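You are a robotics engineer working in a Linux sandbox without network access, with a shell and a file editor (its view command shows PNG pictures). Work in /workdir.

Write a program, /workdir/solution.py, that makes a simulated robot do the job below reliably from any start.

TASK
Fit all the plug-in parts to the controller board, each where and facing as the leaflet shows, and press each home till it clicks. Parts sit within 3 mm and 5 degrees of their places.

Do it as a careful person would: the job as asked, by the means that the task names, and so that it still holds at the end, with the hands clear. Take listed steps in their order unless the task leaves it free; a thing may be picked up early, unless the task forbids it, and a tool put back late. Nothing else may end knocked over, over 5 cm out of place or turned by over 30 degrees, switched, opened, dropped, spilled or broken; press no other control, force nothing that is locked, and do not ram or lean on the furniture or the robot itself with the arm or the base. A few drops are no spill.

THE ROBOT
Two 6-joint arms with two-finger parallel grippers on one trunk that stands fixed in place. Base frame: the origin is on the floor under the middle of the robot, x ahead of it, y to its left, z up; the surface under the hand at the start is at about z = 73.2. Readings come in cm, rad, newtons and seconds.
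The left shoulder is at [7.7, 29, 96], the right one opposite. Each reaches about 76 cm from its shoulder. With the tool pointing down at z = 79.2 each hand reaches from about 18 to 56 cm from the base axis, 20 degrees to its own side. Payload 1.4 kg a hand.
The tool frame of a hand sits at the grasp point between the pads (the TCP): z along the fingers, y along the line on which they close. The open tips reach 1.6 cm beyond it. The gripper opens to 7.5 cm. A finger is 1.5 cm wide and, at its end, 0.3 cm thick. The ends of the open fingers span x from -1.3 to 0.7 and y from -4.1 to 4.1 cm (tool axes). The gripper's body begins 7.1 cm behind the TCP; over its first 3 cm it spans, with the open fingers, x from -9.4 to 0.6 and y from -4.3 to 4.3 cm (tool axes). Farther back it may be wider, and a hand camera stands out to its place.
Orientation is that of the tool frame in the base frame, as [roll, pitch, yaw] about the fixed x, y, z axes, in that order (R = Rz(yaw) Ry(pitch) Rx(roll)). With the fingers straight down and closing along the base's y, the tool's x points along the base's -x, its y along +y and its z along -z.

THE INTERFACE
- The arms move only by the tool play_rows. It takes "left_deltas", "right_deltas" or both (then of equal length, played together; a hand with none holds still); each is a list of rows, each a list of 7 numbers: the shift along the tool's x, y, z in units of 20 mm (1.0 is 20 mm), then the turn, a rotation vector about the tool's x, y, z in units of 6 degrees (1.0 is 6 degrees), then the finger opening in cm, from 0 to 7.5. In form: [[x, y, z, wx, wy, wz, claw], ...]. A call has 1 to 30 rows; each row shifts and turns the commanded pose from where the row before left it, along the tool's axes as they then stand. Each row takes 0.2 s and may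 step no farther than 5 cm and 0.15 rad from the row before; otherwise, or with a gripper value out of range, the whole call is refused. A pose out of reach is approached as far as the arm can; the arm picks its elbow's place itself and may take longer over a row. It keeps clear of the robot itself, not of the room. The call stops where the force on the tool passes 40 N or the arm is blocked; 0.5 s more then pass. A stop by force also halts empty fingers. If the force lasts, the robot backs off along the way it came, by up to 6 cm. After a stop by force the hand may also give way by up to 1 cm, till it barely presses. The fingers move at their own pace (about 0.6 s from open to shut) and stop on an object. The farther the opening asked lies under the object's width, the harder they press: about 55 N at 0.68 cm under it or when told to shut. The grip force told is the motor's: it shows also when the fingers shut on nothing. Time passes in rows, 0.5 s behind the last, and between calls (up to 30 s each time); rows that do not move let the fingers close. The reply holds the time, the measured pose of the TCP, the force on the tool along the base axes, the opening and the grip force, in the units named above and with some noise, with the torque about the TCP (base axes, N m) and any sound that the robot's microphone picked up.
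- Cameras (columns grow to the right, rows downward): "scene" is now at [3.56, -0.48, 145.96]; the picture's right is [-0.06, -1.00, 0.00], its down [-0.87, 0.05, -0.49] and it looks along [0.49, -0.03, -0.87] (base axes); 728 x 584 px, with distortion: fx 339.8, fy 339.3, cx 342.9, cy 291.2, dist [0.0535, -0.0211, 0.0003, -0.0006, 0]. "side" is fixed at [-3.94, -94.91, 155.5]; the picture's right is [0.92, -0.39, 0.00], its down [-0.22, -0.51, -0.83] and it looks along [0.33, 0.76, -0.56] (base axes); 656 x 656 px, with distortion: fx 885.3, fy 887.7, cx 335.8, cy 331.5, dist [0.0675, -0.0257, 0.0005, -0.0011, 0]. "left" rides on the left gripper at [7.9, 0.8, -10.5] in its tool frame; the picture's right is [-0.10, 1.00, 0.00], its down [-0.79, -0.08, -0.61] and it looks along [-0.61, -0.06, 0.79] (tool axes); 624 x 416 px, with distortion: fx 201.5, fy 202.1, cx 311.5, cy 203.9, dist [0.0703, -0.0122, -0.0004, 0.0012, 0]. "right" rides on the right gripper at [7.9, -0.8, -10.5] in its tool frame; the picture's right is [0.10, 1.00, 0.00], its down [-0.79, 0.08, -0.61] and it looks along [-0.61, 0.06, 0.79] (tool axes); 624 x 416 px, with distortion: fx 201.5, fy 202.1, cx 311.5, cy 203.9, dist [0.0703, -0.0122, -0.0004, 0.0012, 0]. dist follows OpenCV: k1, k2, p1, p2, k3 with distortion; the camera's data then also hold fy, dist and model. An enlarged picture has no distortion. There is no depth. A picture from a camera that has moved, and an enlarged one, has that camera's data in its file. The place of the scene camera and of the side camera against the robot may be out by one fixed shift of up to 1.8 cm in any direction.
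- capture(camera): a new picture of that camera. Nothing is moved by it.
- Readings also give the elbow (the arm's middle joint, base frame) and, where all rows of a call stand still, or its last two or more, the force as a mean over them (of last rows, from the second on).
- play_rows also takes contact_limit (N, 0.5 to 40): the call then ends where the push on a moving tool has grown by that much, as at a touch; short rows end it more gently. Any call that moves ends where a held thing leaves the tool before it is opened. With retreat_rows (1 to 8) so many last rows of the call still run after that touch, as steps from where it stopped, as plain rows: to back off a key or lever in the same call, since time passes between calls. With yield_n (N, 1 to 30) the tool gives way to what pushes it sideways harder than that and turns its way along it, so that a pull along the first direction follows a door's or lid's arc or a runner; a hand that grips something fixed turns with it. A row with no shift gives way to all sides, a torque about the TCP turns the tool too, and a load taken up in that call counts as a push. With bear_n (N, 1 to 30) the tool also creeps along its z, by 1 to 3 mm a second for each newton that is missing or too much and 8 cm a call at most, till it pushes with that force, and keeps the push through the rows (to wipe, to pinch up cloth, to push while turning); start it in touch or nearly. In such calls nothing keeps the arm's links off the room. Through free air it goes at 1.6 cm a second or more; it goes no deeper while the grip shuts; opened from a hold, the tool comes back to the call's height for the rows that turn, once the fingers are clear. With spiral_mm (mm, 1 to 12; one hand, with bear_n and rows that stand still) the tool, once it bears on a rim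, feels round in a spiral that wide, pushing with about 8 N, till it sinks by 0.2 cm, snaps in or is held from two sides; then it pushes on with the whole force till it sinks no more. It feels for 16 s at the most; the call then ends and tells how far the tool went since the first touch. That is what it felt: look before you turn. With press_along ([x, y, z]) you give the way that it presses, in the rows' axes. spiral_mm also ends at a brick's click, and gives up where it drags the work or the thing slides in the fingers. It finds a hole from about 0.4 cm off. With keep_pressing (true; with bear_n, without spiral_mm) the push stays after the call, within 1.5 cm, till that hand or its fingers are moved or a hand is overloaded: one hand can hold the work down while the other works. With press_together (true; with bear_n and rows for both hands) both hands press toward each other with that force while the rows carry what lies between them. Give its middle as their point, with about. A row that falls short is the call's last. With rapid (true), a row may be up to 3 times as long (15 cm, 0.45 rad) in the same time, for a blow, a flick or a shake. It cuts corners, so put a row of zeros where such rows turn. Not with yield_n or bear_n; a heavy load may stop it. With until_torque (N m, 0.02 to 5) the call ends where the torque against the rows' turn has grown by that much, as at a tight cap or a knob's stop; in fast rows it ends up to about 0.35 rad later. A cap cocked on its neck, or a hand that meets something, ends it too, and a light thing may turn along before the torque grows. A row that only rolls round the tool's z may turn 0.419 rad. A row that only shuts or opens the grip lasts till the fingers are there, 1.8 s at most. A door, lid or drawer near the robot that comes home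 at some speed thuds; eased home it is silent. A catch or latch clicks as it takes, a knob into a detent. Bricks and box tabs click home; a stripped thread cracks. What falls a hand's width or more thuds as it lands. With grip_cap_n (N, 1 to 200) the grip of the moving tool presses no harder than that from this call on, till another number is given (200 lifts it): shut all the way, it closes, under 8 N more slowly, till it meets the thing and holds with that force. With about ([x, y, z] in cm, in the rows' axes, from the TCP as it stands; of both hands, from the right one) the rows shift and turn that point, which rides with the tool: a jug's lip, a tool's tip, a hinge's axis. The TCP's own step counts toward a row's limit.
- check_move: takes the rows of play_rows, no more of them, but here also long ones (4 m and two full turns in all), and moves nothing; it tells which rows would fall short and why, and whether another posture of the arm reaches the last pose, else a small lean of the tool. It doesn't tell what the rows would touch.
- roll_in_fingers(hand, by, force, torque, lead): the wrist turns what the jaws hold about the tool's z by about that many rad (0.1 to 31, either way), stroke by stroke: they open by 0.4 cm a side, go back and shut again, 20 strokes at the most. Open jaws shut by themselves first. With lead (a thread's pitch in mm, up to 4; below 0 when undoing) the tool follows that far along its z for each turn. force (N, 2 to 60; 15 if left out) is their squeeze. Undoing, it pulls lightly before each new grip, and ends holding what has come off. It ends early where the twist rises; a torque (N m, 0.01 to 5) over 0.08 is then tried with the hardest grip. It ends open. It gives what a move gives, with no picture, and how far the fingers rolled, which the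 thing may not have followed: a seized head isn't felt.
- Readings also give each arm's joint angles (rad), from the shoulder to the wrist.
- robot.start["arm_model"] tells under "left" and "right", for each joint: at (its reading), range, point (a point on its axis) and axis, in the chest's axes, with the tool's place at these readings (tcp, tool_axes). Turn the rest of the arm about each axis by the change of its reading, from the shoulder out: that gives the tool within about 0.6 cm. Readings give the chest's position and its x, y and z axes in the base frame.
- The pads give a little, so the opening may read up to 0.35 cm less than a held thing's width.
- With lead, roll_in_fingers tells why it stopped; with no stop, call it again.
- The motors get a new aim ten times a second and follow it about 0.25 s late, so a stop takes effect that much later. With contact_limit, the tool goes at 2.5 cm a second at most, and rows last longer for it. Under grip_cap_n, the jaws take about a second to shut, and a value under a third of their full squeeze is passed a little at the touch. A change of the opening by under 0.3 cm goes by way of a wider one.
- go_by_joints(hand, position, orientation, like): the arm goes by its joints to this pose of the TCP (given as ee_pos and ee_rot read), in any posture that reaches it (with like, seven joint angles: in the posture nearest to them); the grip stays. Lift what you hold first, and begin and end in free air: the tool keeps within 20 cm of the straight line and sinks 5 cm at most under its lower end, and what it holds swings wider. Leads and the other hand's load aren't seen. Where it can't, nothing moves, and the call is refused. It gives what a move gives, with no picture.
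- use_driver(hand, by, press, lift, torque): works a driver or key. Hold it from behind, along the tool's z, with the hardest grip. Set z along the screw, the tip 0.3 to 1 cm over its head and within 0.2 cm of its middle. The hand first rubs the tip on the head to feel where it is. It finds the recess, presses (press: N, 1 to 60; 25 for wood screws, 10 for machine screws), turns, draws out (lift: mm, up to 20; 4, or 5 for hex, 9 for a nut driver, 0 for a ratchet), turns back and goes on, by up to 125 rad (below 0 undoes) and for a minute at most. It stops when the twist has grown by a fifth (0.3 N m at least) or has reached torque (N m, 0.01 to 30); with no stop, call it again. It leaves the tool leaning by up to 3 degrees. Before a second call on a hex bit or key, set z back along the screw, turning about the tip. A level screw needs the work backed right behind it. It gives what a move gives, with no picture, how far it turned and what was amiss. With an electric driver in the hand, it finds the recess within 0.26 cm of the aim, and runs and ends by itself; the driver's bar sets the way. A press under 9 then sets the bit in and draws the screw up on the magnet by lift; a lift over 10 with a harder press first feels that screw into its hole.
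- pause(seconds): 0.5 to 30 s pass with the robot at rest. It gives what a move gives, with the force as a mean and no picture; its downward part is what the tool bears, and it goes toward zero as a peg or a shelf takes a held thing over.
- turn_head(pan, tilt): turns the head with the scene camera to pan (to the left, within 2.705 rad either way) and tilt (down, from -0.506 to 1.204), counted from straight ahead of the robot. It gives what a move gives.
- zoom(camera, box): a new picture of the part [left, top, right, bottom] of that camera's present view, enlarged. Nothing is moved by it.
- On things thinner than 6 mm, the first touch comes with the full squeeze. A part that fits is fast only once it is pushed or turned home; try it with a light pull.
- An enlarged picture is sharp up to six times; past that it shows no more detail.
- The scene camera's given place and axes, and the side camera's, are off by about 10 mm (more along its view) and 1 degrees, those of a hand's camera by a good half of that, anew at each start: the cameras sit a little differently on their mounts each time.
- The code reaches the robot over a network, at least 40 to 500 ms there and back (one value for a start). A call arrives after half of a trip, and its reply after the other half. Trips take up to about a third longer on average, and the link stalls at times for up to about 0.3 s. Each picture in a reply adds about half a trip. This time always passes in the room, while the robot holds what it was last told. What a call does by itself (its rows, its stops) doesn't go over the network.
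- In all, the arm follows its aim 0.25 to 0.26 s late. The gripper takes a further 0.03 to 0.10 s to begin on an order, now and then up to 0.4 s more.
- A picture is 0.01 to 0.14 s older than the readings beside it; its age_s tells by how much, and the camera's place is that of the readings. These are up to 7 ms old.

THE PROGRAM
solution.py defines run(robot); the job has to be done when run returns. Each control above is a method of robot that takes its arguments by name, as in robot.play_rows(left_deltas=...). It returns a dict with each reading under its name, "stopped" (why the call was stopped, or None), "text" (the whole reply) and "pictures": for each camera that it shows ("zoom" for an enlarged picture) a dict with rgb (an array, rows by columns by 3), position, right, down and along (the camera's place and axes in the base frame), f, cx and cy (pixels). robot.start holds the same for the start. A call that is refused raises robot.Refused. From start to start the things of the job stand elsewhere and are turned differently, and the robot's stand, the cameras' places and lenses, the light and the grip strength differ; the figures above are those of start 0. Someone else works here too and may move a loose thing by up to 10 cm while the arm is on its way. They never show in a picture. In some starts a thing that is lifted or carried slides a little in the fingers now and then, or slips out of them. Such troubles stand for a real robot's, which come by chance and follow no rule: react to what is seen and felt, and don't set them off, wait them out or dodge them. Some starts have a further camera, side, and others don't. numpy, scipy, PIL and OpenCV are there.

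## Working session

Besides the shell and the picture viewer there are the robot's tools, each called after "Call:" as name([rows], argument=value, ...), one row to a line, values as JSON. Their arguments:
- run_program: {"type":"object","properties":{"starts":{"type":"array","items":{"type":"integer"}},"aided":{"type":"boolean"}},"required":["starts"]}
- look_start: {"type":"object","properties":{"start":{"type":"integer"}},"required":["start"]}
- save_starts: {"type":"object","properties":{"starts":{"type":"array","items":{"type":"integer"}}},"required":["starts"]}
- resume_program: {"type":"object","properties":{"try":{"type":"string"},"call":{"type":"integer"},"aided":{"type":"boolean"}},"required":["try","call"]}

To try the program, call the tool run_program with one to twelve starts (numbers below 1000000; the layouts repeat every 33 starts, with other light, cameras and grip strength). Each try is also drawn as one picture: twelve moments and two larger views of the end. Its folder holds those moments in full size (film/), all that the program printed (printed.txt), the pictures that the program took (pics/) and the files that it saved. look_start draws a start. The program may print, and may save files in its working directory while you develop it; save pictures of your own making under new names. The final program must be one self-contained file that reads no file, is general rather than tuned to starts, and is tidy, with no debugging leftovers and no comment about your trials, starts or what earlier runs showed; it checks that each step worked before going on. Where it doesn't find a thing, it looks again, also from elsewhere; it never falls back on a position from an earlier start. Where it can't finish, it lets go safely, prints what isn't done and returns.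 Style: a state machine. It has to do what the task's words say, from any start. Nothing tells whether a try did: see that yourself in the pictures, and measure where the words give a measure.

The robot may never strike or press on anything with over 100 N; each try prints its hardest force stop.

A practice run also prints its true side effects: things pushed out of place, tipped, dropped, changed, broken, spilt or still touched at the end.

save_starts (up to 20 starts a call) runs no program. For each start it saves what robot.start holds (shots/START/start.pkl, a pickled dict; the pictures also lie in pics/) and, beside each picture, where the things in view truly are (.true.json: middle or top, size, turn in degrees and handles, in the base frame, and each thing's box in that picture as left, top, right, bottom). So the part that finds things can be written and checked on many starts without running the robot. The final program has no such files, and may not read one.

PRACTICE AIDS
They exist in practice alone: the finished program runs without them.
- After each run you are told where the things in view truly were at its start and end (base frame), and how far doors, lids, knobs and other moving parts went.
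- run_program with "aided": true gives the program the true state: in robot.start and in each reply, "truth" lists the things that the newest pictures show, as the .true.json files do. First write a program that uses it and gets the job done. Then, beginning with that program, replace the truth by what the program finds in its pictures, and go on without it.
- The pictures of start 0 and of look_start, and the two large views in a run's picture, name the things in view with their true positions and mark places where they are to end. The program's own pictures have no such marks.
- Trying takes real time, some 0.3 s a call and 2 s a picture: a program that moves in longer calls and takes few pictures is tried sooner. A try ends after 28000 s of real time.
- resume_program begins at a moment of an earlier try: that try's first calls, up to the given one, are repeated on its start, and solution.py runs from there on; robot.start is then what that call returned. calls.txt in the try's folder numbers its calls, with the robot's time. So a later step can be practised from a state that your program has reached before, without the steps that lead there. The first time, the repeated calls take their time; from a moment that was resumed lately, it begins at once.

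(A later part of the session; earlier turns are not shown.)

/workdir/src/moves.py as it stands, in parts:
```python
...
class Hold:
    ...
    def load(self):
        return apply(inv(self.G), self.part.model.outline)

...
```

View /workdir/runs/052_start228/film.png

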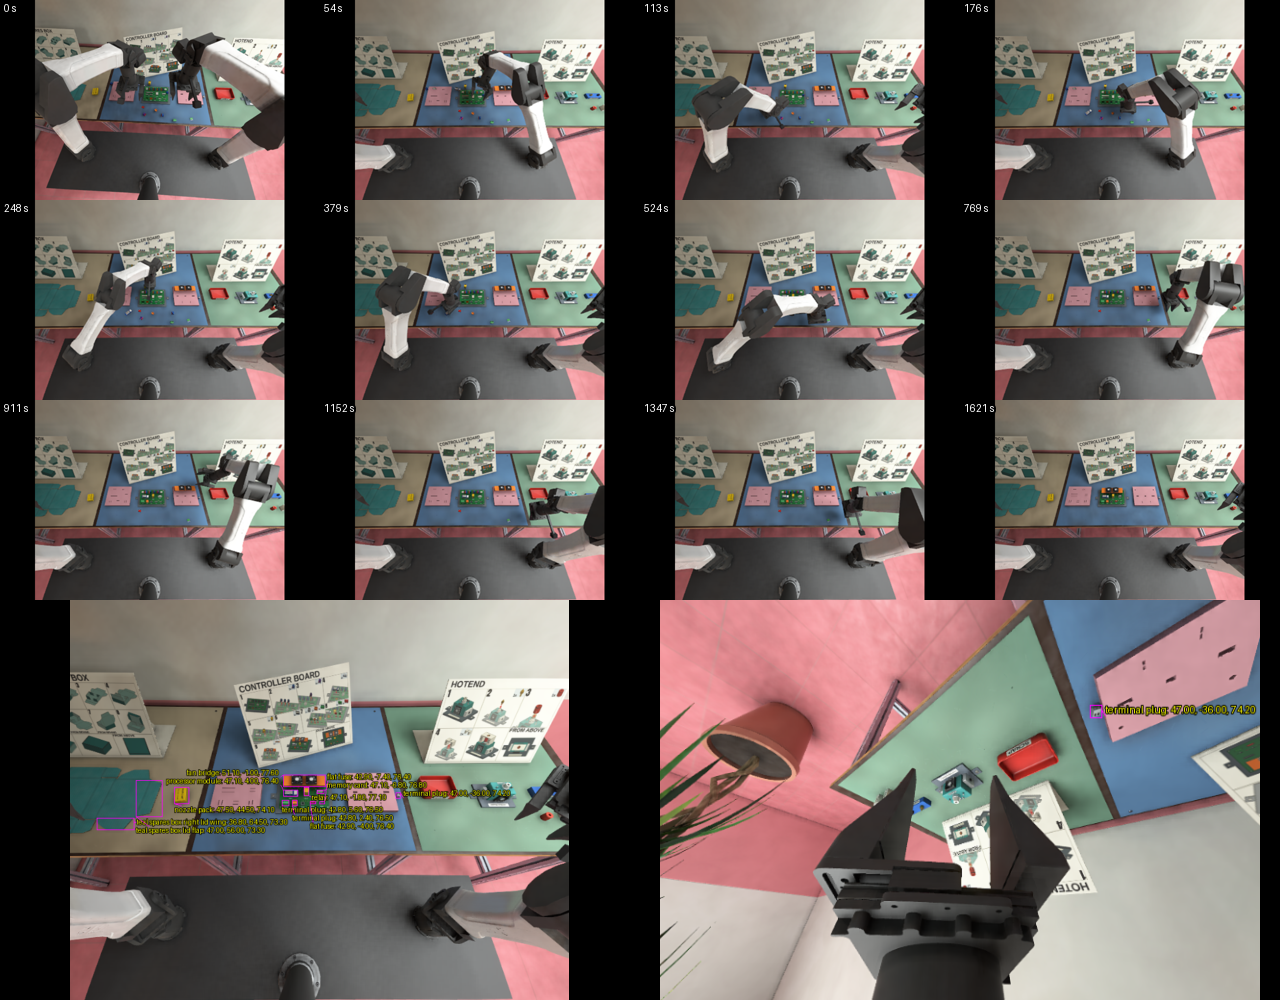

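View /workdir/runs/052_start223/film.png

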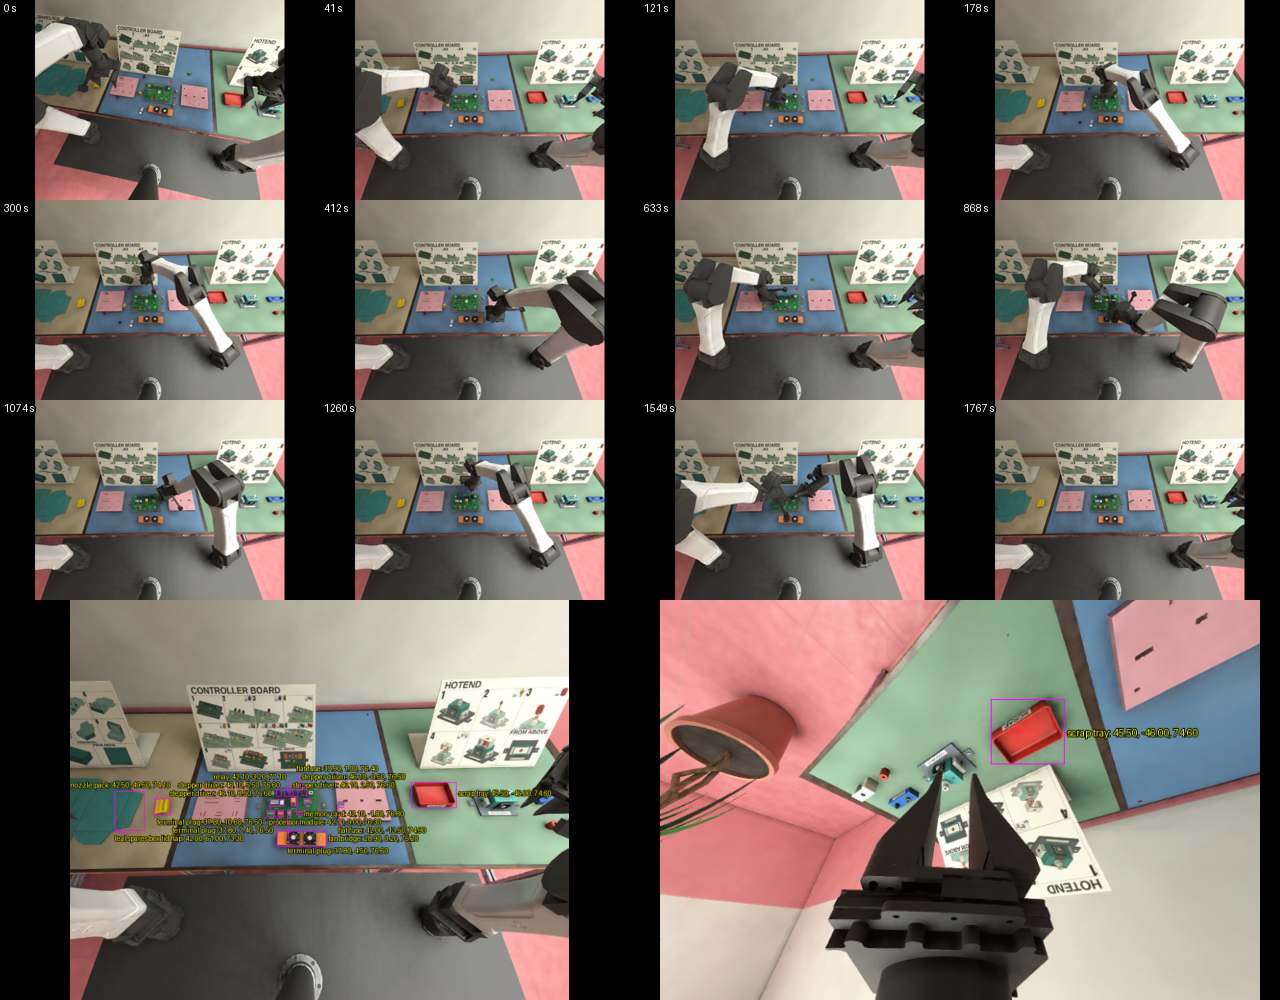

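```bash
cd /workdir; tail -14 runs/052_start223/printed.txt; grep -n "def \|^class " src/job.py src/finder.py src/scene.py | head -120; sed -n '/def run(self/,/def choose/p' src/job.py; sed -n '/def recover/,/^    def [a-z_]*(/p' src/job.py;  sed -n '/def put_down/,/^    def [a-z_]*(/p' src/job.py src/moves.py
```

```text
Fitted the card (CARD).
Fitted the green plug (POWER).
Fitted the orange plug (BED).
Fitted the grey plug (FAN).
Setback: the fingers missed the red fuse
Setback: the fingers missed the red fuse
Fitted the red fuse (10 A).
Setback: the green fuse isn't where it was
Setback: the green fuse isn't in the fingers as it should be
Setback: the green fuse has slipped
Setback: the green fuse has slipped
Setback: the green fuse has slipped
Not done: the green fuse (30 A).
Not done: the bridge (posts).
src/job.py:5:class Job:
src/job.py:11:    def __init__(self, robot):
src/job.py:22:    def run(self):
src/job.py:38:    def others(self, part):
src/job.py:41:    def seats(self, step):
src/job.py:45:    def step_of(self, part):
src/job.py:49:    def planner_for(self, part, due, without=None):
src/job.py:53:    def travel(self, arm, goal, **options):
src/job.py:62:    def parked(self, arm):
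src/job.py:65:    def park(self, arm):
src/job.py:71:    def over_board(self, part, margin):
src/job.py:75:    def is_fitted(self, kind, T):
src/job.py:79:    def stuck(self, part):
src/job.py:84:    def rested(self, part, T):
src/job.py:93:    def check_hold(self):
src/job.py:98:    def survey(self):
src/job.py:117:    def board_again(self, picture):
src/job.py:123:    def begin(self):
src/job.py:136:    def calibrate(self):
src/job.py:138:        def learn(picture, got):
src/job.py:167:    def look_around(self):
src/job.py:173:    def find_parts(self):
src/job.py:188:    def search(self):
src/job.py:215:    def choose(self):
src/job.py:237:    def plan_pick(self, ready=None):
src/job.py:239:        def bias(arm, grasps):
src/job.py:266:    def approach(self):
src/job.py:293:    def locate_by_board(self, arm):
src/job.py:299:    def shove(self):
src/job.py:316:    def straddle(self):
src/job.py:335:    def come_down(self, tool, within, claw):
src/job.py:343:    def nestle(self):
src/job.py:345:        def lowest(tool):
src/job.py:371:    def grasp(self):
src/job.py:380:    def lift(self):
src/job.py:396:    def loosen(self):
src/job.py:417:    def inspect(self):
src/job.py:422:    def decide(self):
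src/job.py:431:    def put_down(self):
src/job.py:444:    def opening(self):
src/job.py:448:    def let_go(self, arm, claw, way=None):
src/job.py:455:    def meet(self):
src/job.py:468:    def meet_otherwise(self):
src/job.py:472:    def take(self):
src/job.py:497:    def hand_over(self):
src/job.py:510:    def sight(self, reach):
src/job.py:522:    def align(self):
src/job.py:537:    def set_on(self):
src/job.py:556:    def press(self):
src/job.py:580:    def verify(self):
src/job.py:603:    def recover(self):
src/job.py:629:    def finish(self):
src/job.py:638:def run(robot):
src/finder.py:10:def likeness(misfit):
src/finder.py:14:def render(model, T, C, rays):
src/finder.py:21:class Evidence:
src/finder.py:24:    def __init__(self, picture, camera, low, high, step, known, distance):
src/finder.py:55:    def surroundings(self, pixels_per_cm):
src/finder.py:67:    def board_colour(self, bare, cells_per_cm):
src/finder.py:75:    def stripes(self, distance):
src/finder.py:86:    def gain(self, material, upper):
src/finder.py:95:    def surplus(self, material):
src/finder.py:99:def spots(evidence, kind, shares, distance, allowed, count):
src/finder.py:115:class Sighting:
src/finder.py:118:    def __init__(self, T, areas, edges):
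src/finder.py:122:class Search:
src/finder.py:125:    def __init__(self, kind, picture, camera, pixel, bench, known):
src/finder.py:151:    def on_ray(self, z, ray=None):
src/finder.py:155:    def find_floors(self, bench):
src/finder.py:165:    def rate(self, T, play):
src/finder.py:184:    def lying(self, R, floor, ray=None):
src/finder.py:189:    def climb(self, score, T, floor):
src/finder.py:196:    def polish(self, T, firm):
src/finder.py:208:    def likeliest(self, poses, keep):
src/finder.py:216:    def resting(self):
src/finder.py:222:    def tumbled(self):
src/finder.py:230:    def best(self, fallen):
src/finder.py:232:        def wanting(least):
src/finder.py:236:        def tilted(chosen):
src/finder.py:252:class Sweep:
src/finder.py:257:    def __init__(self, picture, camera, bench, known, distance):
src/finder.py:267:    def compare(self, earlier):
src/finder.py:274:    def claim(self, thing):
src/finder.py:280:    def confirm(self, part):
src/finder.py:291:    def pixels(self, part, thorough):
src/finder.py:309:    def sightings(self, part, thorough):
src/finder.py:318:    def find(self, parts):
src/scene.py:9:def stitch(tiles):
src/scene.py:23:def from_above(picture, camera, z, low, high, cell):
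src/scene.py:29:def find_board(picture):
src/scene.py:47:def white_gains(picture, C):
src/scene.py:63:def grid(low, high, step):
src/scene.py:67:def within(picture, model, C, uv):
src/scene.py:72:class Relief:
src/scene.py:77:    def __init__(self, heights):
src/scene.py:80:    def with_things(self, things):
src/scene.py:87:    def heights_at(self, x, y, margin=0.0):
src/scene.py:96:    def at(self, P, margin=0.0):
src/scene.py:100:class Thing:
src/scene.py:103:    def __init__(self, model, T, rough=False):
src/scene.py:107:    def middle(self):
src/scene.py:110:    def tops(self):
src/scene.py:123:class Part(Thing):
src/scene.py:129:    def __init__(self, kind):
src/scene.py:136:    def handled(self):
src/scene.py:139:    def missed_from(self, place):
src/scene.py:143:class Bench:
src/scene.py:148:    def __init__(self, picture, camera, board):
src/scene.py:159:    def in_foam(self, point):
src/scene.py:162:    def from_above(self, height):
src/scene.py:166:    def regions(self, mask, least_area):
src/scene.py:173:    def blocks(self, mask, material, least_area, height):
src/scene.py:182:    def leaflets(self):
    def run(self):
        """Go through the states. A step that is refused, or whose sums don't work out, is a setback like any other."""
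        state = self.begin
        while state is not None:
            try:
                state = state()
            except (Trouble, self.robot.Refused, ValueError, IndexError, cv2.error) as trouble:
                print("Setback:", trouble)
                self.setbacks += 1
                state = self.recover if self.setbacks < self.SETBACKS else self.finish if self.setbacks == self.SETBACKS else None
        for k, (name, kind, _) in enumerate(STEPS):
            if k not in self.fitted:
                print("Not done: the %s (%s)." % (kind, name))

    # ------------------------------------------------------------ helpers

    def others(self, part):
        return [p for p in self.loose + list(self.fitted.values()) if p is not part and p.T is not None]

    def seats(self, step):
        seat = self.bench.board.T @ pose(None, STEPS[step][2])
        return [seat, seat @ pose(rz(math.pi))][:1 + KINDS[STEPS[step][1]].reversible]

    def step_of(self, part):
        """The first open step for a part's kind."""
        return next(k for k, step in enumerate(STEPS) if step[1] == part.kind.name and k not in self.fitted)

    def planner_for(self, part, due, without=None):
        others = [p for p in self.others(part) if p is not without]
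        return Planner(self.arms, self.bench, part, others, self.seats(self.step_of(part)), due)

    def travel(self, arm, goal, **options):
        held = self.hold if self.hold is not None and self.hold.arm is arm else None
        relief = self.bench.relief.with_things(self.others(self.hold and self.hold.part))
        if held:
            options["load"] = held.load
        elif self.hold is not None:
            options["other_loads"] = [Hull(self.hold.load)]
        travel(arm, relief, self.bench.table, goal, pace=1.2 if held else 1.8, **options)

    def parked(self, arm):
        return np.abs(arm.joints - PARK).max() < 0.2

    def park(self, arm):
        if not self.parked(arm):
            self.travel(arm, forward(arm.hand, PARK), rest=0)
        if arm.adrift and self.parked(arm):
            arm.jump(PARK)

    def over_board(self, part, margin):
        P = apply(inv(self.bench.board.T) @ part.T, part.model.points(*part.model.edge_points(0.5)[:2]))
        return bool(np.all(np.abs(P[:, :2]) < BOARD.hi[0, :2] + margin, axis=1).any())

    def is_fitted(self, kind, T):
        """Whether what is seen at the pose T is a part of this kind that is already home."""
        return any(p.kind is kind and np.linalg.norm(p.middle - apply(T, kind.model.centre)) < 1.6 for p in self.fitted.values())

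    def stuck(self, part):
        """Whether a part reaches both over and under the board."""
        heights = apply(part.T, part.model.corners)[:, 2] - self.bench.board.T[2, 3]
        return self.over_board(part, 0.1) and heights.min() < -0.5 and heights.max() > 0

    def rested(self, part, T):
        """A pose as a hand sees it, brought to the height of what the part lies on."""
        corners = apply(T, part.model.corners)
        gap, height = (corners[:, 2] - self.bench.relief.at(corners)).min(), corners[:, 2].min() - self.bench.table
        if abs(gap) > 0.55:
            in_the_open = self.bench.relief.at(corners, 0.3).max() < self.bench.table + 0.1
            gap = height if in_the_open else min(height, 0)
        return shifted(T, -UP * gap)

    def check_hold(self):
        hold, model = self.hold, self.part.model
        if not hold.see(hold.arm.look(apply(hold.T, model.centre), zoom_for(model, 15))):
            raise Trouble("the %s isn't in the fingers as it should be" % self.part.kind.name)

    def survey(self):
        """Take the head camera's enlarged picture of the bench and find the board in it."""
        for pan, tilt in ((0.0, 1.05), (0.0, 0.95), (0.25, 1.1), (-0.25, 1.1)):
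            self.robot.turn_head(pan=pan, tilt=tilt)
            lens, tiles = self.robot.start["pictures"]["scene"], []
            half = np.array(lens["rgb"].shape[1::-1]) / SURVEY_F / 2
            for middle in itertools.product((-0.6, -0.19, 0.22, 0.63), (-0.135, 0.2)):
                frame = np.concatenate([middle - half, middle + half]) * lens["f"] + [lens["cx"], lens["cy"]] * 2
                tiles.append(Picture.of(self.robot.zoom(camera="scene", box=frame.round().astype(int).tolist())["pictures"]["zoom"]))
            picture = stitch(tiles)
            board = find_board(picture) if self.head_view is None else self.board_again(picture)
            if board.support > 0.4:
                if self.head_view is None:
                    self.gains = white_gains(picture, board.T)
                picture.balance(self.gains)
                self.head_view = picture, board.T
                return True
        return False

    def board_again(self, picture):
        earlier, C = self.head_view
        return find_near(self.board_model, picture, inv(picture.T) @ earlier.T @ C, 12, prior=information(0.01, 0.5), pixels=4.0)

    # ------------------------------------------------------------ getting ready

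    def begin(self):
        for arm in self.arms:
            arm.jump(PARK)
        if not self.survey():
            print("The board is not to be seen.")
            return self.finish
        picture, C = self.first_view = self.head_view
        T = picture.T @ C
        board = pose(rz(math.atan2(T[1, 0], T[0, 0])), (*T[:2, 3], TABLE_GUESS + BOARD_HEIGHT))
        self.bench, self.board_model = Bench(picture, board @ inv(C), board), BOARD
        self.calibration = Calibration(self.arms, board)
        return self.calibrate

    def calibrate(self):
        """Learn each arm's errors from four views of the board: clear ones, or else the best of those that glare or blur has dimmed."""
        def learn(picture, got):
            self.calibration.add(arm, picture, got)
            gains.append(white_gains(picture, got.T))
            arm.gains = np.median([g for g in gains if g is not None] or [1.0], axis=0)

        for arm in self.arms:
            gains, dim = [], []
            for k, view in enumerate(views_of(arm, self.bench.relief, self.bench.board.T[:3, 3], 27)):
                self.travel(arm, view, rest=2)
                picture = arm.look(None, 2.4)
                if k == 0:
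                    arm.find_fingers([picture])
                    arm.add_fingers(picture)
                radius, turns = (30, (0,)) if len(gains) > 1 else (90, (0, -0.06, 0.06, -0.12, 0.12))
                got = find_near(BOARD, picture, inv(arm.camera()) @ self.calibration.board, radius, turns)
                if got.support > 0.5:
                    learn(picture, got)
                elif got.support > 0.32:
                    dim.append((picture, got))
                if len(gains) == 4:
                    break
            for picture, got in sorted(dim, key=lambda d: -d[1].support)[:4 - len(gains)]:
                learn(picture, got)
            self.park(arm)
        self.calibration.fix_board()
        picture, C = self.head_view
        self.bench = Bench(picture, self.calibration.board @ inv(C), self.calibration.board)
        return self.find_parts

    def look_around(self):
        for arm in self.arms:
            self.park(arm)
        self.survey()
        return self.find_parts

    def find_parts(self):
        """Keep the loose parts that still lie where they were, and search for the others."""
        picture, C = self.head_view
        sweep = Sweep(picture, self.bench.board.T @ inv(C), self.bench, list(self.fitted.values()), 85.0)
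        if self.head_view is not self.first_view:
            sweep.compare(self.first_view[0])
        for part in self.loose:
            if part.T is not None and not sweep.confirm(part):
                part.T = None
        missing = [part for part in self.loose if part.T is None]
        sweep.find(missing)
        for part in missing:
            part.T = part.T if part.T is None else self.rested(part, part.T)
        return self.choose

    def search(self):
        """Look over the bench from close by for a part that the head's camera hasn't found."""
        self.tries[self.step] += 3
        part = next(p for p in self.loose if p.kind.name == STEPS[self.step][1])
        board, table = self.bench.board.T, self.bench.table
        places = [np.array([x, y, table]) for x, y in grid((26, board[1, 3] - 40), (63, board[1, 3] + 41), 18).reshape(-1, 2)]
        last = part.misses[-1][0] if part.misses else self.bench.foams[0].middle if self.bench.foams else board[:3, 3]
        known = [p for p in self.others(part) if p not in self.loose or p.kind.colour != part.kind.colour]
        while places:
            place = places.pop(int(np.argmin([np.linalg.norm(p - last) for p in places])))
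            arm = self.arms[int(place[1] < 0)]
            for view in views_of(arm, self.bench.relief, place, 24)[:part.searches % 5 + 1][-1:]:
                self.park(arm.partner)
                self.travel(arm, view, claw=7.5, rest=2)
                sweep = Sweep(arm.look(place, 2.4), arm.camera(), self.bench, known, 26.0)
                if not sweep.find([part]) and part.score > max(Sweep.SURE - 0.12 * part.searches, 0.8):
                    part.T = self.rested(part, part.T)
                    for other in self.others(part):
                        if other not in known and np.linalg.norm(other.middle - part.middle) < 1.5:
                            other.T = None
                    return self.choose
                part.T = None
        part.searches += 1
        return self.look_around

    # ------------------------------------------------------------ choosing

    def choose(self):
    def recover(self):
        """Set down what is held, get the hands clear and look afresh."""
        if self.bench is None:
            return self.begin
        self.tries[self.step] += 1
        if self.plan is not None and self.plan.arm is not None:
            self.part.failed_grasps.append((self.plan.arm, self.plan.grasp.family[0]))
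        if self.hold is not None and self.hold.arm.width < 0.05:
            self.hold = self.part.T = None
        for arm in self.arms:
            if not self.parked(arm) and (self.hold is None or self.hold.arm is not arm):
                arm.grip(min(max(arm.claw, arm.width + 0.7), 7.5))
                arm.reach(back(arm.tool, 3.5), pace=0.6)
                self.park(arm)
        if self.hold is not None:
            hold, arm = self.hold, self.hold.arm
            arm.reach(shifted(arm.tool, 2.5 * UP))
            self.plan = self.planner.set_down(arm, hold.present_grasp)
            if self.plan.cost < np.inf:
                self.put_down()
            else:
                self.let_go(arm, min(hold.width + 1.5, 7.5))
            self.part.T = None
        self.plan = None
        return self.look_around

    def finish(self):
    def put_down(self):
        hold, arm = self.hold, self.hold.arm
        tool = self.plan.T @ hold.G
        self.travel(arm, shifted(tool, 2 * UP))
        if arm.width < 0.25 * hold.width:
            raise Trouble("the %s has slipped" % self.part.kind.name)
        arm.reach(shifted(tool, -0.3 * UP), pace=0.35)
        self.part.T = self.rested(self.part, hold.T)
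        self.let_go(arm, self.opening())
        self.part.puts += self.due
        self.tries[self.step] += 0.5 * self.due
        return self.choose

    def opening(self):
```

```bash
cd /workdir; cat src/finder.py | head -330; grep -n "isn't where it was" -B22 -A6 src/job.py | head -150
```

```text
from scene import *

# ---------------------------------------------------------------- finding a part in a picture

ANY_SHADE, UPPER_SHADE, SIDE_SHADE, BOARD_SHADE = np.array([(0.3, 1.2), (1.9, 1.0), (0.7, 0.55), (0.3, 1.1)], np.float32)
SUNK = 1.1
BLACK, WHITE, PCB = (MATERIAL_INDEX[name] for name in ("black", "white", "pcb"))


def likeness(misfit):
    return 1 / (1 + (misfit / 1.1) ** 3)


def render(model, T, C, rays):
    """The depth along each ray and the look of what it meets: twice the material, plus one on an upper face."""
    depth, hit, face = model.cast(C, rays)
    upper = T[2, face // 2] * (2 * (face % 2) - 1) > 0.6
    return depth, np.where(hit >= 0, 2 * model.material[hit] + upper, -1)


class Evidence:
    """For a grid over part of a picture: how much better each material explains it than what is known to be there."""

    def __init__(self, picture, camera, low, high, step, known, distance):
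        self.picture, self.camera, self.step = picture, camera, step
        self.uv = grid(low, high, step)
        self.rays = picture.rays(self.uv)
        self.rgb = sum(picture.sample(self.uv + 0.25 * step * np.array(d)) for d in ((1, 1), (1, -1), (-1, 1), (-1, -1))) / 4
        self.depth, look = np.full(self.uv.shape[:2], np.inf), np.full(self.uv.shape[:2], -1)
        self.blind = ~picture.inside(self.uv) | (self.rgb.max(2) < 1)
        for thing in known:
            C = inv(camera) @ thing.T
            near = within(picture, thing.model, C, self.uv)
            if near.any():
                depth, looks = render(thing.model, thing.T, C, self.rays[near])
                look[near] = np.where(depth < self.depth[near], looks, look[near])
                self.depth[near] = np.minimum(depth, self.depth[near])
                self.blind[near] |= np.isfinite(depth) & thing.rough
        for blocker, C in picture.blockers:
            self.blind |= np.isfinite(blocker.depths(C, self.rays.reshape(-1, 3))).reshape(self.blind.shape)
        around = self.surroundings(picture.f / distance)
        self.bounce = 0.65 + 0.35 * around[0] / (around[0] @ GREY + 1)[..., None]
        self.usual = np.max([likeness(1.7 * tint_misfit(self.rgb, colour, ANY_SHADE, 0.2)) for colour in around], axis=0)
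        self.usual = np.maximum(self.usual, self.stripes(distance))
        self.usual[cv2.erode((look >= 0).astype(np.uint8), np.ones((3, 3))) > 0] = 0
        for k in np.unique(look[look >= 0]):
            near = cv2.dilate((look == k).astype(np.uint8), np.ones((3, 3))) > 0
            colour, shade = COLOURS[k // 2], SHADES[k // 2] * (1 if k % 2 else SIDE_SHADE)
            if k == 2 * PCB + 1:
                colour, shade = self.board_colour(look == k, picture.f / distance / step)[near], BOARD_SHADE
            misfit = tint_misfit(self.rgb[near], colour, shade, 0.25)
            self.usual[near] = np.maximum(self.usual[near], likeness(misfit * (1.5 if k % 2 else 0.9)))
        self.foam, self.gains = look == 2 * MATERIAL_INDEX["pink"] + 1, {}

    def surroundings(self, pixels_per_cm):
        """The prevailing colours at three places around each point."""
        picture = self.picture
        if picture.backdrop is None:
            shrink = int(pixels_per_cm / 3) + 1
            small = np.minimum(picture.image[shrink // 2::shrink, shrink // 2::shrink], 255).astype(np.uint8)
            padded = cv2.copyMakeBorder(small, *[20] * 4, cv2.BORDER_REFLECT)
            picture.backdrop = cv2.medianBlur(padded, 27)[20:-20, 20:-20].astype(np.float32), shrink
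        small, shrink = picture.backdrop
        return [cv2.remap(small, (self.uv / shrink + side).astype(np.float32), None, cv2.INTER_LINEAR,
                          borderMode=cv2.BORDER_REPLICATE) for side in ((0, 3), (6, -4), (-6, -4))]

    def board_colour(self, bare, cells_per_cm):
        """The colour of the bare board near each point, as the lamps' sheen changes it."""
        weight = (bare * likeness(1.5 * tint_misfit(self.rgb, COLOURS[PCB], np.array((0.6, 2.0)), 0.65)) + 1e-4)[..., None]
        sums = np.concatenate([self.rgb * weight, weight], 2).astype(np.float32)
        for _ in range(2):
            sums = cv2.blur(sums, (2 * int(2 * cells_per_cm) + 1,) * 2)
        return sums[..., :3] / sums[..., 3:]

    def stripes(self, distance):
        """How well each point is explained as part of a long seam or edge of the table."""
        V = inv(self.camera)
        P = self.rays * np.minimum((TABLE_GUESS - self.camera[2, 3]) / np.minimum(self.rays @ self.camera[2, :3], -1e-3),
                                   3 * distance)[..., None]
        best = 0
        for axis in V[:3, :2].T:
            ends = [self.picture.sample(self.picture.project(P + d * axis)) for d in (-9.0, 9.0)]
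            best = np.maximum(best, np.minimum(*(likeness(1.7 * tint_misfit(self.rgb, c, ANY_SHADE, 0.2)) for c in ends)))
        return best

    def gain(self, material, upper):
        if (material, upper) not in self.gains:
            colour = COLOURS[material] if upper else COLOURS[material] * self.bounce
            like = likeness(tint_misfit(self.rgb, colour, SHADES[material] * (UPPER_SHADE if upper else SIDE_SHADE)))
            if upper and GLOSSY[material]:
                like = np.maximum(like, (1 - self.usual) * likeness(colour_misfit(self.rgb, material)))
            self.gains[material, upper] = np.where(self.blind, 0, like - np.maximum(self.usual, 0.3)).astype(np.float32)
        return self.gains[material, upper]

    def surplus(self, material):
        return np.maximum(np.maximum(self.gain(material, 0), self.gain(material, 1)), 0)


def spots(evidence, kind, shares, distance, allowed, count):
    """The pixels around which patches of a part's size and of these colours are left unexplained."""
    sigma = 0.4 * kind.model.radius * evidence.picture.f / distance / evidence.step
    amount = 1.0
    for material, share in shares.items():
        surplus = evidence.surplus(material) * allowed
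        patches = cv2.GaussianBlur(surplus, (0, 0), sigma) - cv2.GaussianBlur(surplus, (0, 0), 2.5 * sigma)
        amount = amount * (np.maximum(patches, 0) + 0.005) ** (share ** 0.5 / sum(s ** 0.5 for s in shares.values()))
    found, least = [], max(0.1 * amount.max(), 0.012)
    while len(found) < count and amount.max() > least:
        v, u = np.unravel_index(amount.argmax(), amount.shape)
        found.append(evidence.uv[v, u])
        cv2.circle(amount, (int(u), int(v)), int(2.4 * sigma), 0, -1)
    return found


class Sighting:
    """A part's pose in the base frame, with how well its areas and its edges agree with the picture."""

    def __init__(self, T, areas, edges):
        self.T, self.edges, self.score = T, edges, areas + edges


class Search:
    """The search for one kind of part around a pixel, in every way that it can lie."""

    def __init__(self, kind, picture, camera, pixel, bench, known):
        self.kind, self.model, self.picture, self.camera, self.known = kind, kind.model, picture, camera, known
        self.ray = camera[:3, :3] @ picture.rays(pixel)
        distance = (bench.table + 1.5 - camera[2, 3]) / self.ray[2]
        self.cell = self.model.radius ** 0.7 / 17
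        self.play = int(0.45 * self.model.radius / self.cell)
        step = self.cell * picture.f / distance
        half = (1.45 * self.model.radius / self.cell + self.play + 4) * step
        self.seen = Evidence(picture, camera, pixel - half, pixel + half, step, known, distance)
        self.gains = np.zeros((2 * len(MATERIALS) + 1,) + self.seen.depth.shape, np.float32)
        for m in np.unique(self.model.material):
            self.gains[2 * m:2 * m + 2] = self.seen.gain(m, 0), self.seen.gain(m, 1)
        self.gains[-1] = -0.5 * self.seen.surplus(kind.colour)
        if kind.colour == BLACK:
            level, visible = self.seen.rgb.mean(2), ~self.seen.blind
            for upper, dark in enumerate((45, 85)):
                light = np.clip(level / dark - 1, 0, 0.5) * visible
                self.gains[2 * BLACK + upper] = np.clip(self.gains[2 * BLACK + upper], -0.15, 0.15) - cv2.erode(light, np.ones((5, 5)))
                white = np.minimum(self.gains[2 * WHITE + upper], (level - 60) / 25 * visible)
                self.gains[2 * WHITE + upper] = np.maximum(white, 1.5 * light - 0.5 * visible)
            self.gains[-1] = -0.25 * self.seen.surplus(BLACK) - 0.5 * self.seen.surplus(WHITE)
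        a, b, c = self.model.high - self.model.low
        self.area = (a * b + b * c + a * c) / 3
        self.floors, self.relief = self.find_floors(bench), bench.relief
        self.crowded = bench.relief.at(self.on_ray(bench.table + 1.5), 2.0) > bench.table + 0.5

    def on_ray(self, z, ray=None):
        ray = self.ray if ray is None else ray
        return self.camera[:3, 3] + ray * (z - self.camera[2, 3]) / ray[2]

    def find_floors(self, bench):
        """The heights of the surfaces that the part may lie on here."""
        around = grid((-0.8, -0.8), (0.9, 0.9), 0.2).reshape(-1, 2)
        floors = []
        for z in bench.table + np.array([0.0, 0.8, Bench.FOAM_HEIGHT, BOARD_HEIGHT, BOARD_HEIGHT + 0.9]):
            heights = np.concatenate([bench.relief.at(self.on_ray(z + h)[:2] + around) for h in (0.3, 1.2)])
            if np.mean(np.abs(heights - z) < 0.25) > 0.08:
                floors.append(z)
        return [(z, z > bench.table + 1.2) for z in floors or [bench.table]]

    def rate(self, T, play):
        """How well the areas agree at the best small shift of the pose T, and the pose so shifted."""
        seen, C = self.seen, inv(self.camera) @ T
        corners = (self.picture.project(apply(C, self.model.outline)) - seen.uv[0, 0]) / seen.step
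        limits = np.array(seen.depth.shape[::-1]) - play
        (u0, v0), (u1, v1) = (np.clip(c, play, limits).astype(int) for c in (corners.min(0) - 2, corners.max(0) + 4))
        if min(u1 - u0, v1 - v0) < 3:
            return -1.0, T
        depth, look = (a.reshape(v1 - v0, -1) for a in render(self.model, T, C, seen.rays[v0:v1, u0:u1].reshape(-1, 3)))
        v, u = np.nonzero(cv2.dilate((look >= 0).astype(np.uint8), np.ones((5, 5))))
        look, depth = look[v, u], np.where(look >= 0, depth, 0)[v, u]
        shifts = grid((-play, -play), (play + 1, play + 1), 2 if play > 3 else 1).reshape(-1, 2)
        v, u = v + v0 + shifts[:, 1:], u + u0 + shifts[:, :1]
        scores = (self.gains[look, v, u] * (depth < seen.depth[v, u] + 0.05)).sum(1) * self.cell ** 2 / self.area
        middle = apply(C, self.model.centre)
        ray = self.picture.rays(self.picture.project(middle) + seen.step * shifts[scores.argmax()])
        middle = apply(T, self.model.centre)
        return scores.max(), shifted(T, self.on_ray(middle[2], self.camera[:3, :3] @ ray) - middle)

    def lying(self, R, floor, ray=None):
        """The pose with the turn R, its middle on the ray and its lowest point on the floor."""
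        z = floor - ((self.model.corners - self.model.centre) @ R[2]).min()
        return pose(R, self.on_ray(z, ray) - R @ self.model.centre)

    def climb(self, score, T, floor):
        for step in (0.2, 0.2, 0.2, 0.1, 0.1):
            ray = apply(T, self.model.centre) - self.camera[:3, 3]
            tries = [self.rate(self.lying(rot(s * step * axis) @ T[:3, :3], floor, ray), 2) for axis in np.eye(3) for s in (-1, 1)]
            score, T = max(tries + [(score + 0.01, T)], key=lambda t: t[0])
        return T

    def polish(self, T, firm):
        """Fit the edges from the pose T on; firm keeps its tilt."""
        picture, V = self.picture, inv(self.camera)
        blockers, picture.blockers = picture.blockers, picture.blockers + [
            (thing.model, V @ thing.T) for thing in self.known
            if np.linalg.norm(thing.middle - T[:3, 3]) < thing.model.radius + self.model.radius + 2]
        tilt, first = 0.03 if firm else 0.2, max(2.5, 1.8 * self.seen.step)
        got = fit(self.model, [(picture, self.camera)], T, (first, 0.7 * first, 2.5, 2, 2),
                  (T, information((tilt, tilt, 0.5), (2, 2, 0.15 if firm else 0.4))), max(2.5, self.seen.step))
        picture.blockers = blockers
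        return Sighting(got.T, self.rate(got.T, 0)[0], got.support * min(1.0, got.count / 40))

    def likeliest(self, poses, keep):
        """Of some poses, each with its floor, the unlike ones whose areas agree best: score, pose and floor."""
        chosen = []
        for _, T, floor in sorted(((*self.rate(T, self.play), floor) for T, floor in poses), key=lambda t: -t[0]):
            if len(chosen) < keep and all(angle_between(T, c[1]) > 0.6 or abs(floor - c[2]) > 0.5 for c in chosen):
                chosen.append((*self.rate(T, 2), floor))
        return chosen

    def resting(self):
        for k, rest in enumerate(self.kind.rests):
            for floor in [z for z, _ in self.floors] + [z - SUNK for z, soft in self.floors if soft and k == 0]:
                for yaw in np.arange(0, math.pi * (1 if self.kind.reversible and abs(rest[2, 2]) > 0.9 else 2), math.pi / 9):
                    yield self.lying(rz(yaw) @ rest, floor), floor

    def tumbled(self):
        """Poses turned any way, each set down on what lies under it."""
        floor = self.floors[-1][0]
        for R in spread_turns(900):
            corners = apply(self.lying(R, floor), self.model.corners)
            lowest = floor - np.clip((corners[:, 2] - self.relief.at(corners)).min() + 0.15, -0.5, 1.5)
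            yield self.lying(R, lowest), lowest

    def best(self, fallen):
        """The best sighting. A part mostly lies on one of its sides; among other things it may lie any way, above all if it has fallen."""
        def wanting(least):
            top = max(found, key=lambda s: s.score)
            return top.edges < least + 0.2 * (fallen and self.crowded) and top.score > 0.25

        def tilted(chosen):
            for sighting in (self.polish(self.climb(*c), False) for c in chosen):
                sighting.score -= 0.06
                yield sighting

        chosen, found = self.likeliest(self.resting(), 24), []
        for _, T, _ in chosen:
            if len(found) < 5 or wanting(0.8):
                found.append(self.polish(T, True))
        if wanting(0.7):
            found += tilted(chosen[:5])
        if wanting(0.6) and self.crowded:
            found += tilted(self.likeliest(self.tumbled(), 8))
        return max(found, key=lambda s: s.score)


class Sweep:
    """The search for several parts all over a picture."""

    SURE, DOUBTFUL = 1.08, 0.6

    def __init__(self, picture, camera, bench, known, distance):
        self.picture, self.camera, self.bench, self.distance = picture, camera, bench, distance
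        self.known, self.tried = bench.things + known, []
        step = max(2, round(0.15 * picture.f / distance))
        self.seen = Evidence(picture, camera, np.zeros(2), picture.size, step, self.known, distance)
        rays = self.seen.rays @ camera[:3, :3].T
        P = camera[:3, 3] + rays * (bench.table - camera[2, 3]) / np.minimum(rays[..., 2:], -1e-3)
        x, y, _ = np.moveaxis(apply(inv(bench.board.T), P), 2, 0)
        self.allowed, self.changed = (np.abs(x) < 52) & (y > -23) & (P[..., 0] < 78), None

    def compare(self, earlier):
        """Note where the picture differs from an earlier one of the same view, but for the arms at its lower edge."""
        if np.array_equal(earlier.size, self.picture.size) and angle_between(earlier.T, self.picture.T) < 0.002:
            differs = np.abs(self.picture.sample(self.seen.uv) - earlier.sample(self.seen.uv)).max(2) > 25
            patches = cv2.connectedComponents(cv2.dilate(differs.astype(np.uint8), np.ones((5, 5))))[1]
            self.changed = (patches > 0) & ~np.isin(patches, patches[-8:])

    def claim(self, thing):
        self.known.append(thing)
        C = inv(self.camera) @ thing.T
        near = within(self.picture, thing.model, C, self.seen.uv)
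        self.allowed[near] &= ~np.isfinite(thing.model.depths(C, self.seen.rays[near]))

    def confirm(self, part):
        """Whether a part is still seen in its pose."""
        V, distance = inv(self.camera), np.linalg.norm(part.middle - self.camera[:3, 3])
        search = Search(part.kind, self.picture, self.camera, self.picture.project(apply(V, part.middle)), self.bench, self.known)
        start = self.camera @ best_shift(part.model, self.picture, V @ part.T, 0.6 * self.picture.f / distance, 3.0)
        sighting = search.polish(start, True)
        if sighting.score < 0.95 or angle_between(sighting.T, part.T) > 0.2:
            return False
        self.claim(part)
        return True

    def pixels(self, part, thorough):
        """Where to search for a part: first where something has changed, and for a drab one in the foams.
        One that has been handled can lie only there, or where it came from."""
        kind, regions = part.kind, [self.allowed]
        if self.changed is not None and part.handled:
            regions = [self.allowed & (self.changed | within(self.picture, kind.model, inv(self.camera) @ part.origin, self.seen.uv))]
        elif self.changed is not None:
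            regions.insert(0, self.allowed & self.changed)
        plain = [{m: 1.0} for m in kind.shares if m != BLACK]
        tries = [(shares, region, 3 + thorough) for region in regions for shares in (plain if thorough else [kind.shares])]
        if kind.drab and not thorough:
            tries.insert(0, (plain[0], regions[-1] & self.seen.foam, 1))
        for shares, allowed, count in tries:
            for pixel in spots(self.seen, kind, shares, self.distance, allowed, count):
                if not any(k is kind and np.linalg.norm(p - pixel) < 4 * self.seen.step for k, p in self.tried):
                    self.tried.append((kind, pixel))
                    yield pixel

    def sightings(self, part, thorough):
        for pixel in self.pixels(part, thorough):
            sighting = Search(part.kind, self.picture, self.camera, pixel, self.bench, self.known).best(part.handled)
            middle = apply(sighting.T, part.model.centre)
            if sighting.T[2, 2] > 0.95:
                sighting.score += 0.2 if self.bench.in_foam(middle) else 0.06
            if len(part.missed_from(middle)) < 2 + 2 * part.searches:
                yield sighting

    def find(self, parts):
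        """Set the poses of the parts that are seen; gives those that are not."""
        missing, doubtful = sorted(parts, key=lambda part: (part.kind.drab, -part.model.radius)), []
        for thorough in (False, True):
            for part in list(missing):
                for sighting in self.sightings(part, thorough):
                    if sighting.score > self.SURE + 0.2 * part.kind.drab:
                        part.T, part.score = sighting.T, sighting.score
                        self.claim(part)
                        missing.remove(part)
                        break
                    doubtful.append((sighting, part.kind))
        for sighting, kind in sorted(doubtful, key=lambda d: -d[0].score):
260-                    blocker.moves += 1
261-                    return plan
262-        return self.planner.free_up()
263-
264-    # ------------------------------------------------------------ picking up
265-
266-    def approach(self):
267-        """Bring a hand before the part and look at it from there, till the grasp suits what is seen."""
268-        self.plan = self.plan_pick()
269-        for _ in range(4):
270-            if self.plan.cost == np.inf:
271-                self.part.misses.append((self.part.middle, self.part.middle + UP))
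272-                self.part.T = None
273-                raise Trouble("no way to pick up the " + self.part.kind.name)
274-            part, arm, grasp = self.part, self.plan.arm, self.plan.grasp
275-            self.park(arm.partner)
276-            self.travel(arm, back(part.T @ grasp.G[0], BACK_OFF), claw=min(grasp.width[0] + 2.0, 7.5), rest=2)
277-            blind = part.score > Sweep.SURE and self.over_board(part, 0.0) and self.planner.unseen(grasp)[0] > 0.6
278-            self.seen = self.locate_by_board(arm) if blind else locate(arm, part, self.bench, self.others(part))
279-            if self.seen is None or self.is_fitted(part.kind, self.seen):
280-                part.misses.append((part.middle, arm.camera()[:3, 3]))
281-                part.T = self.plan = None
282:                raise Trouble("the %s isn't where it was" % part.kind.name)
283-            height = apply(self.rested(part, self.seen), part.model.centre)[2]
284-            self.seen = at_height(arm.camera(), self.seen, part.model.centre, height, 0.5)
285-            drift = (apply(self.seen, part.model.centre) - part.middle) * (1, 1, 0)
286-            unmoved = np.linalg.norm(drift) < 1.0 and angle_between(self.seen, part.T) < 0.3
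287-            part.T = self.rested(part, shifted(self.seen, -drift * unmoved))
288-            self.plan = self.plan_pick(arm)
```

```bash
cd /workdir; sed -n '330,345p' src/finder.py; sed -n '215,236p' src/job.py; sed -n '123,142p' src/scene.py; grep -n "def locate" -A28 src/moves.py | head -60; ls runs/052_start228/; ls runs/052_start228/pics | wc -l; ls tmp/*.py | head -80; python - <<'E'
import glob,json,re
# where the parts of this job lie relative to the board, over the saved starts
import numpy as np
out=[]
for f in glob.glob('/workdir/shots/*/pics/*scene*.true.json')[:80]:
    d=json.load(open(f))
    out.append(d)
print(len(out)); print(json.dumps(out[0])[:900])
E
```

```text
        for sighting, kind in sorted(doubtful, key=lambda d: -d[0].score):
            part, middle = next((p for p in missing if p.kind is kind), None), apply(sighting.T, kind.model.centre)
            taken = any(np.linalg.norm(thing.middle - middle) < 1.5 for thing in self.known if isinstance(thing, Part))
            if part is not None and sighting.score > self.DOUBTFUL and not taken:
                part.T, part.score = sighting.T, sighting.score
                self.claim(part)
                missing.remove(part)
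        return missing
    def choose(self):
        """First clear the board of loose parts, then take the leaflet's next step."""
        open_steps = [k for k in range(len(STEPS)) if k not in self.fitted and k not in self.given_up]
        if not open_steps:
            return self.finish
        self.step, self.setbacks = open_steps[0], 0
        kind = STEPS[self.step][1]
        if self.tries[self.step] >= self.TRIES:
            self.given_up.add(self.step)
            return self.choose
        placed = [part for part in self.loose if part.T is not None]
        in_the_way = [part for part in placed if self.over_board(part, 0.5) and part.moves < 6]
        if in_the_way:
            self.part, self.due = max(in_the_way, key=lambda p: p.middle[2] - 9 * self.stuck(p) - 3 * p.moves), False
            self.part.moves += 1
            return self.approach
        parts = [part for part in placed if part.kind.name == kind]
        if not parts:
            return self.search
        self.part, self.due = min(parts, key=lambda p: self.planner_for(p, True).pick_up().cost), True
        return self.approach

class Part(Thing):
    """A plug-in part. T is None while its place is unknown; origin is its pose when it was first gripped.
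    A miss is a place where a hand's camera didn't find it, and that camera's place; after two,
    and two more for each search in vain, that place is left out.
    A failed grasp is an arm and a family of grasps; a pass that was tried is two families."""

    def __init__(self, kind):
        super().__init__(kind.model, None)
        self.kind, self.score, self.origin = kind, 0.0, None
        self.moves = self.puts = self.searches = 0
        self.misses, self.failed_grasps, self.passes = [], [], []

    @property
    def handled(self):
        return self.origin is not None

    def missed_from(self, place):
        return [eye for spot, eye in self.misses if np.linalg.norm(spot - place) < 1.5]


125:def locate(arm, part, bench, others):
126-    """A part's pose as a hand's camera sees it near its expected place; None if it isn't there."""
127-    def rating(sighting):
128-        return sighting.score + 0.08 * (angle_between(sighting.T, levelled(part.kind, sighting.T)) < 0.06)
129-
130-    distance = np.linalg.norm(part.middle - arm.camera()[:3, 3])
131-    picture = arm.look(part.middle, zoom_for(part.model, distance))
132-    camera, model, known = arm.camera(), part.model, bench.things + others
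133-    V = inv(camera)
134-    starts = [camera @ best_shift(model, picture, V @ T, 1.2 * picture.f / distance) for T in (part.T, levelled(part.kind, part.T))]
135-    search = Search(part.kind, picture, camera, picture.project(apply(V @ starts[0], model.centre)), bench, known)
136-    kept = max(search.polish(starts[0], False), search.polish(starts[1], True), key=rating)
137-    axes = kept.T[:3, 2::-1].T[:1 + (part.kind.drab and part.kind.thin)]
138-    found = [kept] + [search.polish(turned(kept.T, math.pi * axis, apply(kept.T, model.centre)), False) for axis in axes]
139-    kept.score += 0.04
140-    if max(s.score for s in found) < 1.25 - 0.3 * part.kind.drab or max(s.edges for s in found) < 0.72:
141-        sweep = Sweep(picture, camera, bench, others, distance)
142-        for pixel in [picture.project(apply(V, part.middle))] + list(sweep.pixels(part, False))[:2]:
143-            search = Search(part.kind, picture, camera, pixel, bench, known)
144-            fresh = search.best(part.handled)
145-            for sighting in (fresh, search.polish(fresh.T, False)):
146-                sighting.score -= 0.06 + 0.03 * np.linalg.norm(apply(sighting.T, model.centre) - part.middle)
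147-                found.append(sighting)
148-    best = max(found, key=rating)
149-    part.score = rating(best)
150-    return best.T if part.score > 0.78 else None
151-
152-
153-def colour_lead(picture, model, C, other):
calls.txt
film
film.png
pics
printed.txt
solution.py
608
tmp/built.py
tmp/c1.py
tmp/cases.py
tmp/ck.py
tmp/ck2.py
tmp/d1.py
tmp/d2.py
tmp/d3.py
tmp/d4.py
tmp/d5.py
tmp/d6.py
tmp/d7.py
tmp/d8.py
tmp/d9.py
tmp/e1.py
tmp/e10.py
tmp/e11.py
tmp/e12.py
tmp/e2.py
tmp/e3.py
tmp/e4.py
tmp/e40.py
tmp/e41.py
tmp/e5.py
tmp/e50.py
tmp/e51.py
tmp/e52.py
tmp/e53.py
tmp/e54.py
tmp/e6.py
tmp/e60.py
tmp/e61.py
tmp/e62.py
tmp/e63.py
tmp/e64.py
tmp/e65.py
tmp/e7.py
tmp/e8.py
tmp/e9.py
tmp/ed.py
tmp/f5.py
tmp/f6.py
tmp/f7.py
tmp/f8.py
tmp/fc.py
tmp/fe.py
tmp/fe2.py
tmp/ff.py
tmp/g1.py
tmp/h1.py
tmp/h2.py
tmp/h3.py
tmp/h4.py
tmp/h5.py
tmp/h6.py
tmp/h7.py
tmp/l2.py
tmp/lag.py
tmp/mv.py
tmp/mv2.py
tmp/p1.py
tmp/p2.py
tmp/p3.py
tmp/p4.py
tmp/p5.py
tmp/p6.py
tmp/p7.py
tmp/p8.py
tmp/q1.py
tmp/q2.py
tmp/q3.py
tmp/r1.py
tmp/r2.py
tmp/r3.py
tmp/r4.py
tmp/r5.py
tmp/r6.py
tmp/r7.py
tmp/rel.py
tmp/s1.py
33
{"time_s": 0.0, "things": [{"name": "stepper driver", "centre": [30.2, -4.4, 74.3], "size": [1.5, 2.0, 2.3], "yaw": 18.0, "tilt": 0, "foot_top_z": [73.2, 75.5], "box": [332, 350, 342, 362]}, {"name": "stepper driver", "centre": [62.0, 19.0, 74.3], "size": [1.5, 2.0, 2.3], "yaw": 68.0, "tilt": 0, "foot_top_z": [73.2, 75.5], "box": [231, 264, 237, 271]}, {"name": "stepper driver", "centre": [43.6, -1.2, 75.3], "size": [1.5, 2.0, 2.3], "yaw": 16.0, "tilt": 0, "foot_top_z": [74.1, 76.4], "box": [311, 303, 319, 312]}, {"name": "stepper driver", "centre": [56.6, 0.6, 74.0], "size": [1.5, 2.0, 2.3], "yaw": 162.0, "tilt": 93, "foot_top_z": [73.1, 74.8], "box": [301, 268, 306, 276]}, {"name":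 "processor module", "centre": [37.9, 29.8, 74.1], "size": [5.1, 2.1, 1.8], "yaw": -112.0, "tilt": 0, "foot_top_z": [73.2, 75.0], "box": [178, 348, 202, 361]}, {"name": "relay", "centre": [57.9, 6.6, 74.9], "
```

```bash
cd /workdir; python - <<'E'
import glob,json,numpy as np,re,os
fs=sorted(glob.glob('runs/052_start228/pics/*.json'))
last=None
for f in fs:
    d=json.load(open(f))
    p=np.array(d['position']);a=np.array(d['along'])
    if p[2]<125:
        q=p+a*(74.2-p[2])/a[2]
        if q[1]<-25: print(os.path.basename(f),q.round(0),end=' | ')
E
```

```text
1009_zoom.json [ 54. -32.  74.] | 1018_zoom.json [ 54. -29.  74.] | 393_zoom.json [ 27. -25.  74.] | 479_zoom.json [ 33. -38.  74.] | 494_zoom.json [ 33. -38.  74.] | 538_zoom.json [ 37. -37.  74.] | 553_zoom.json [ 37. -38.  74.] | 575_zoom.json [ 33. -38.  74.] | 596_zoom.json [ 36. -38.  74.] | 611_zoom.json [ 36. -38.  74.] | 625_zoom.json [ 24. -36.  74.] | 627_zoom.json [ 38. -41.  74.] | 629_zoom.json [ 24. -26.  74.] | 631_zoom.json [ 39. -26.  74.] | 634_zoom.json [ 61. -37.  74.] | 636_zoom.json [ 57. -26.  74.] | 655_zoom.json [ 23. -27.  74.] | 659_zoom.json [ 39. -26.  74.] | 661_zoom.json [ 25. -36.  74.] | 665_zoom.json [ 38. -42.  74.] | 674_zoom.json [ 57. -26.  74.] | 678_zoom.json [ 61. -37.  74.] | 698_zoom.json [ 35. -38.  74.] | 713_zoom.json [ 35. -38.  74.] | 727_zoom.json [ 38. -38.  74.] | 748_zoom.json [ 37. -38.  74.] | 760_zoom.json [ 35. -39.  74.] | 770_zoom.json [ 35. -39.  74.] | 786_zoom.json [ 37. -38.  74.] | 806_zoom.json [ 38. -38.  74.] | 826_zoom.json [ 37. -38.  74.] | 841_zoom.json [ 37. -38.  74.] | 918_zoom.json [ 30. -26.  74.] | 
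```

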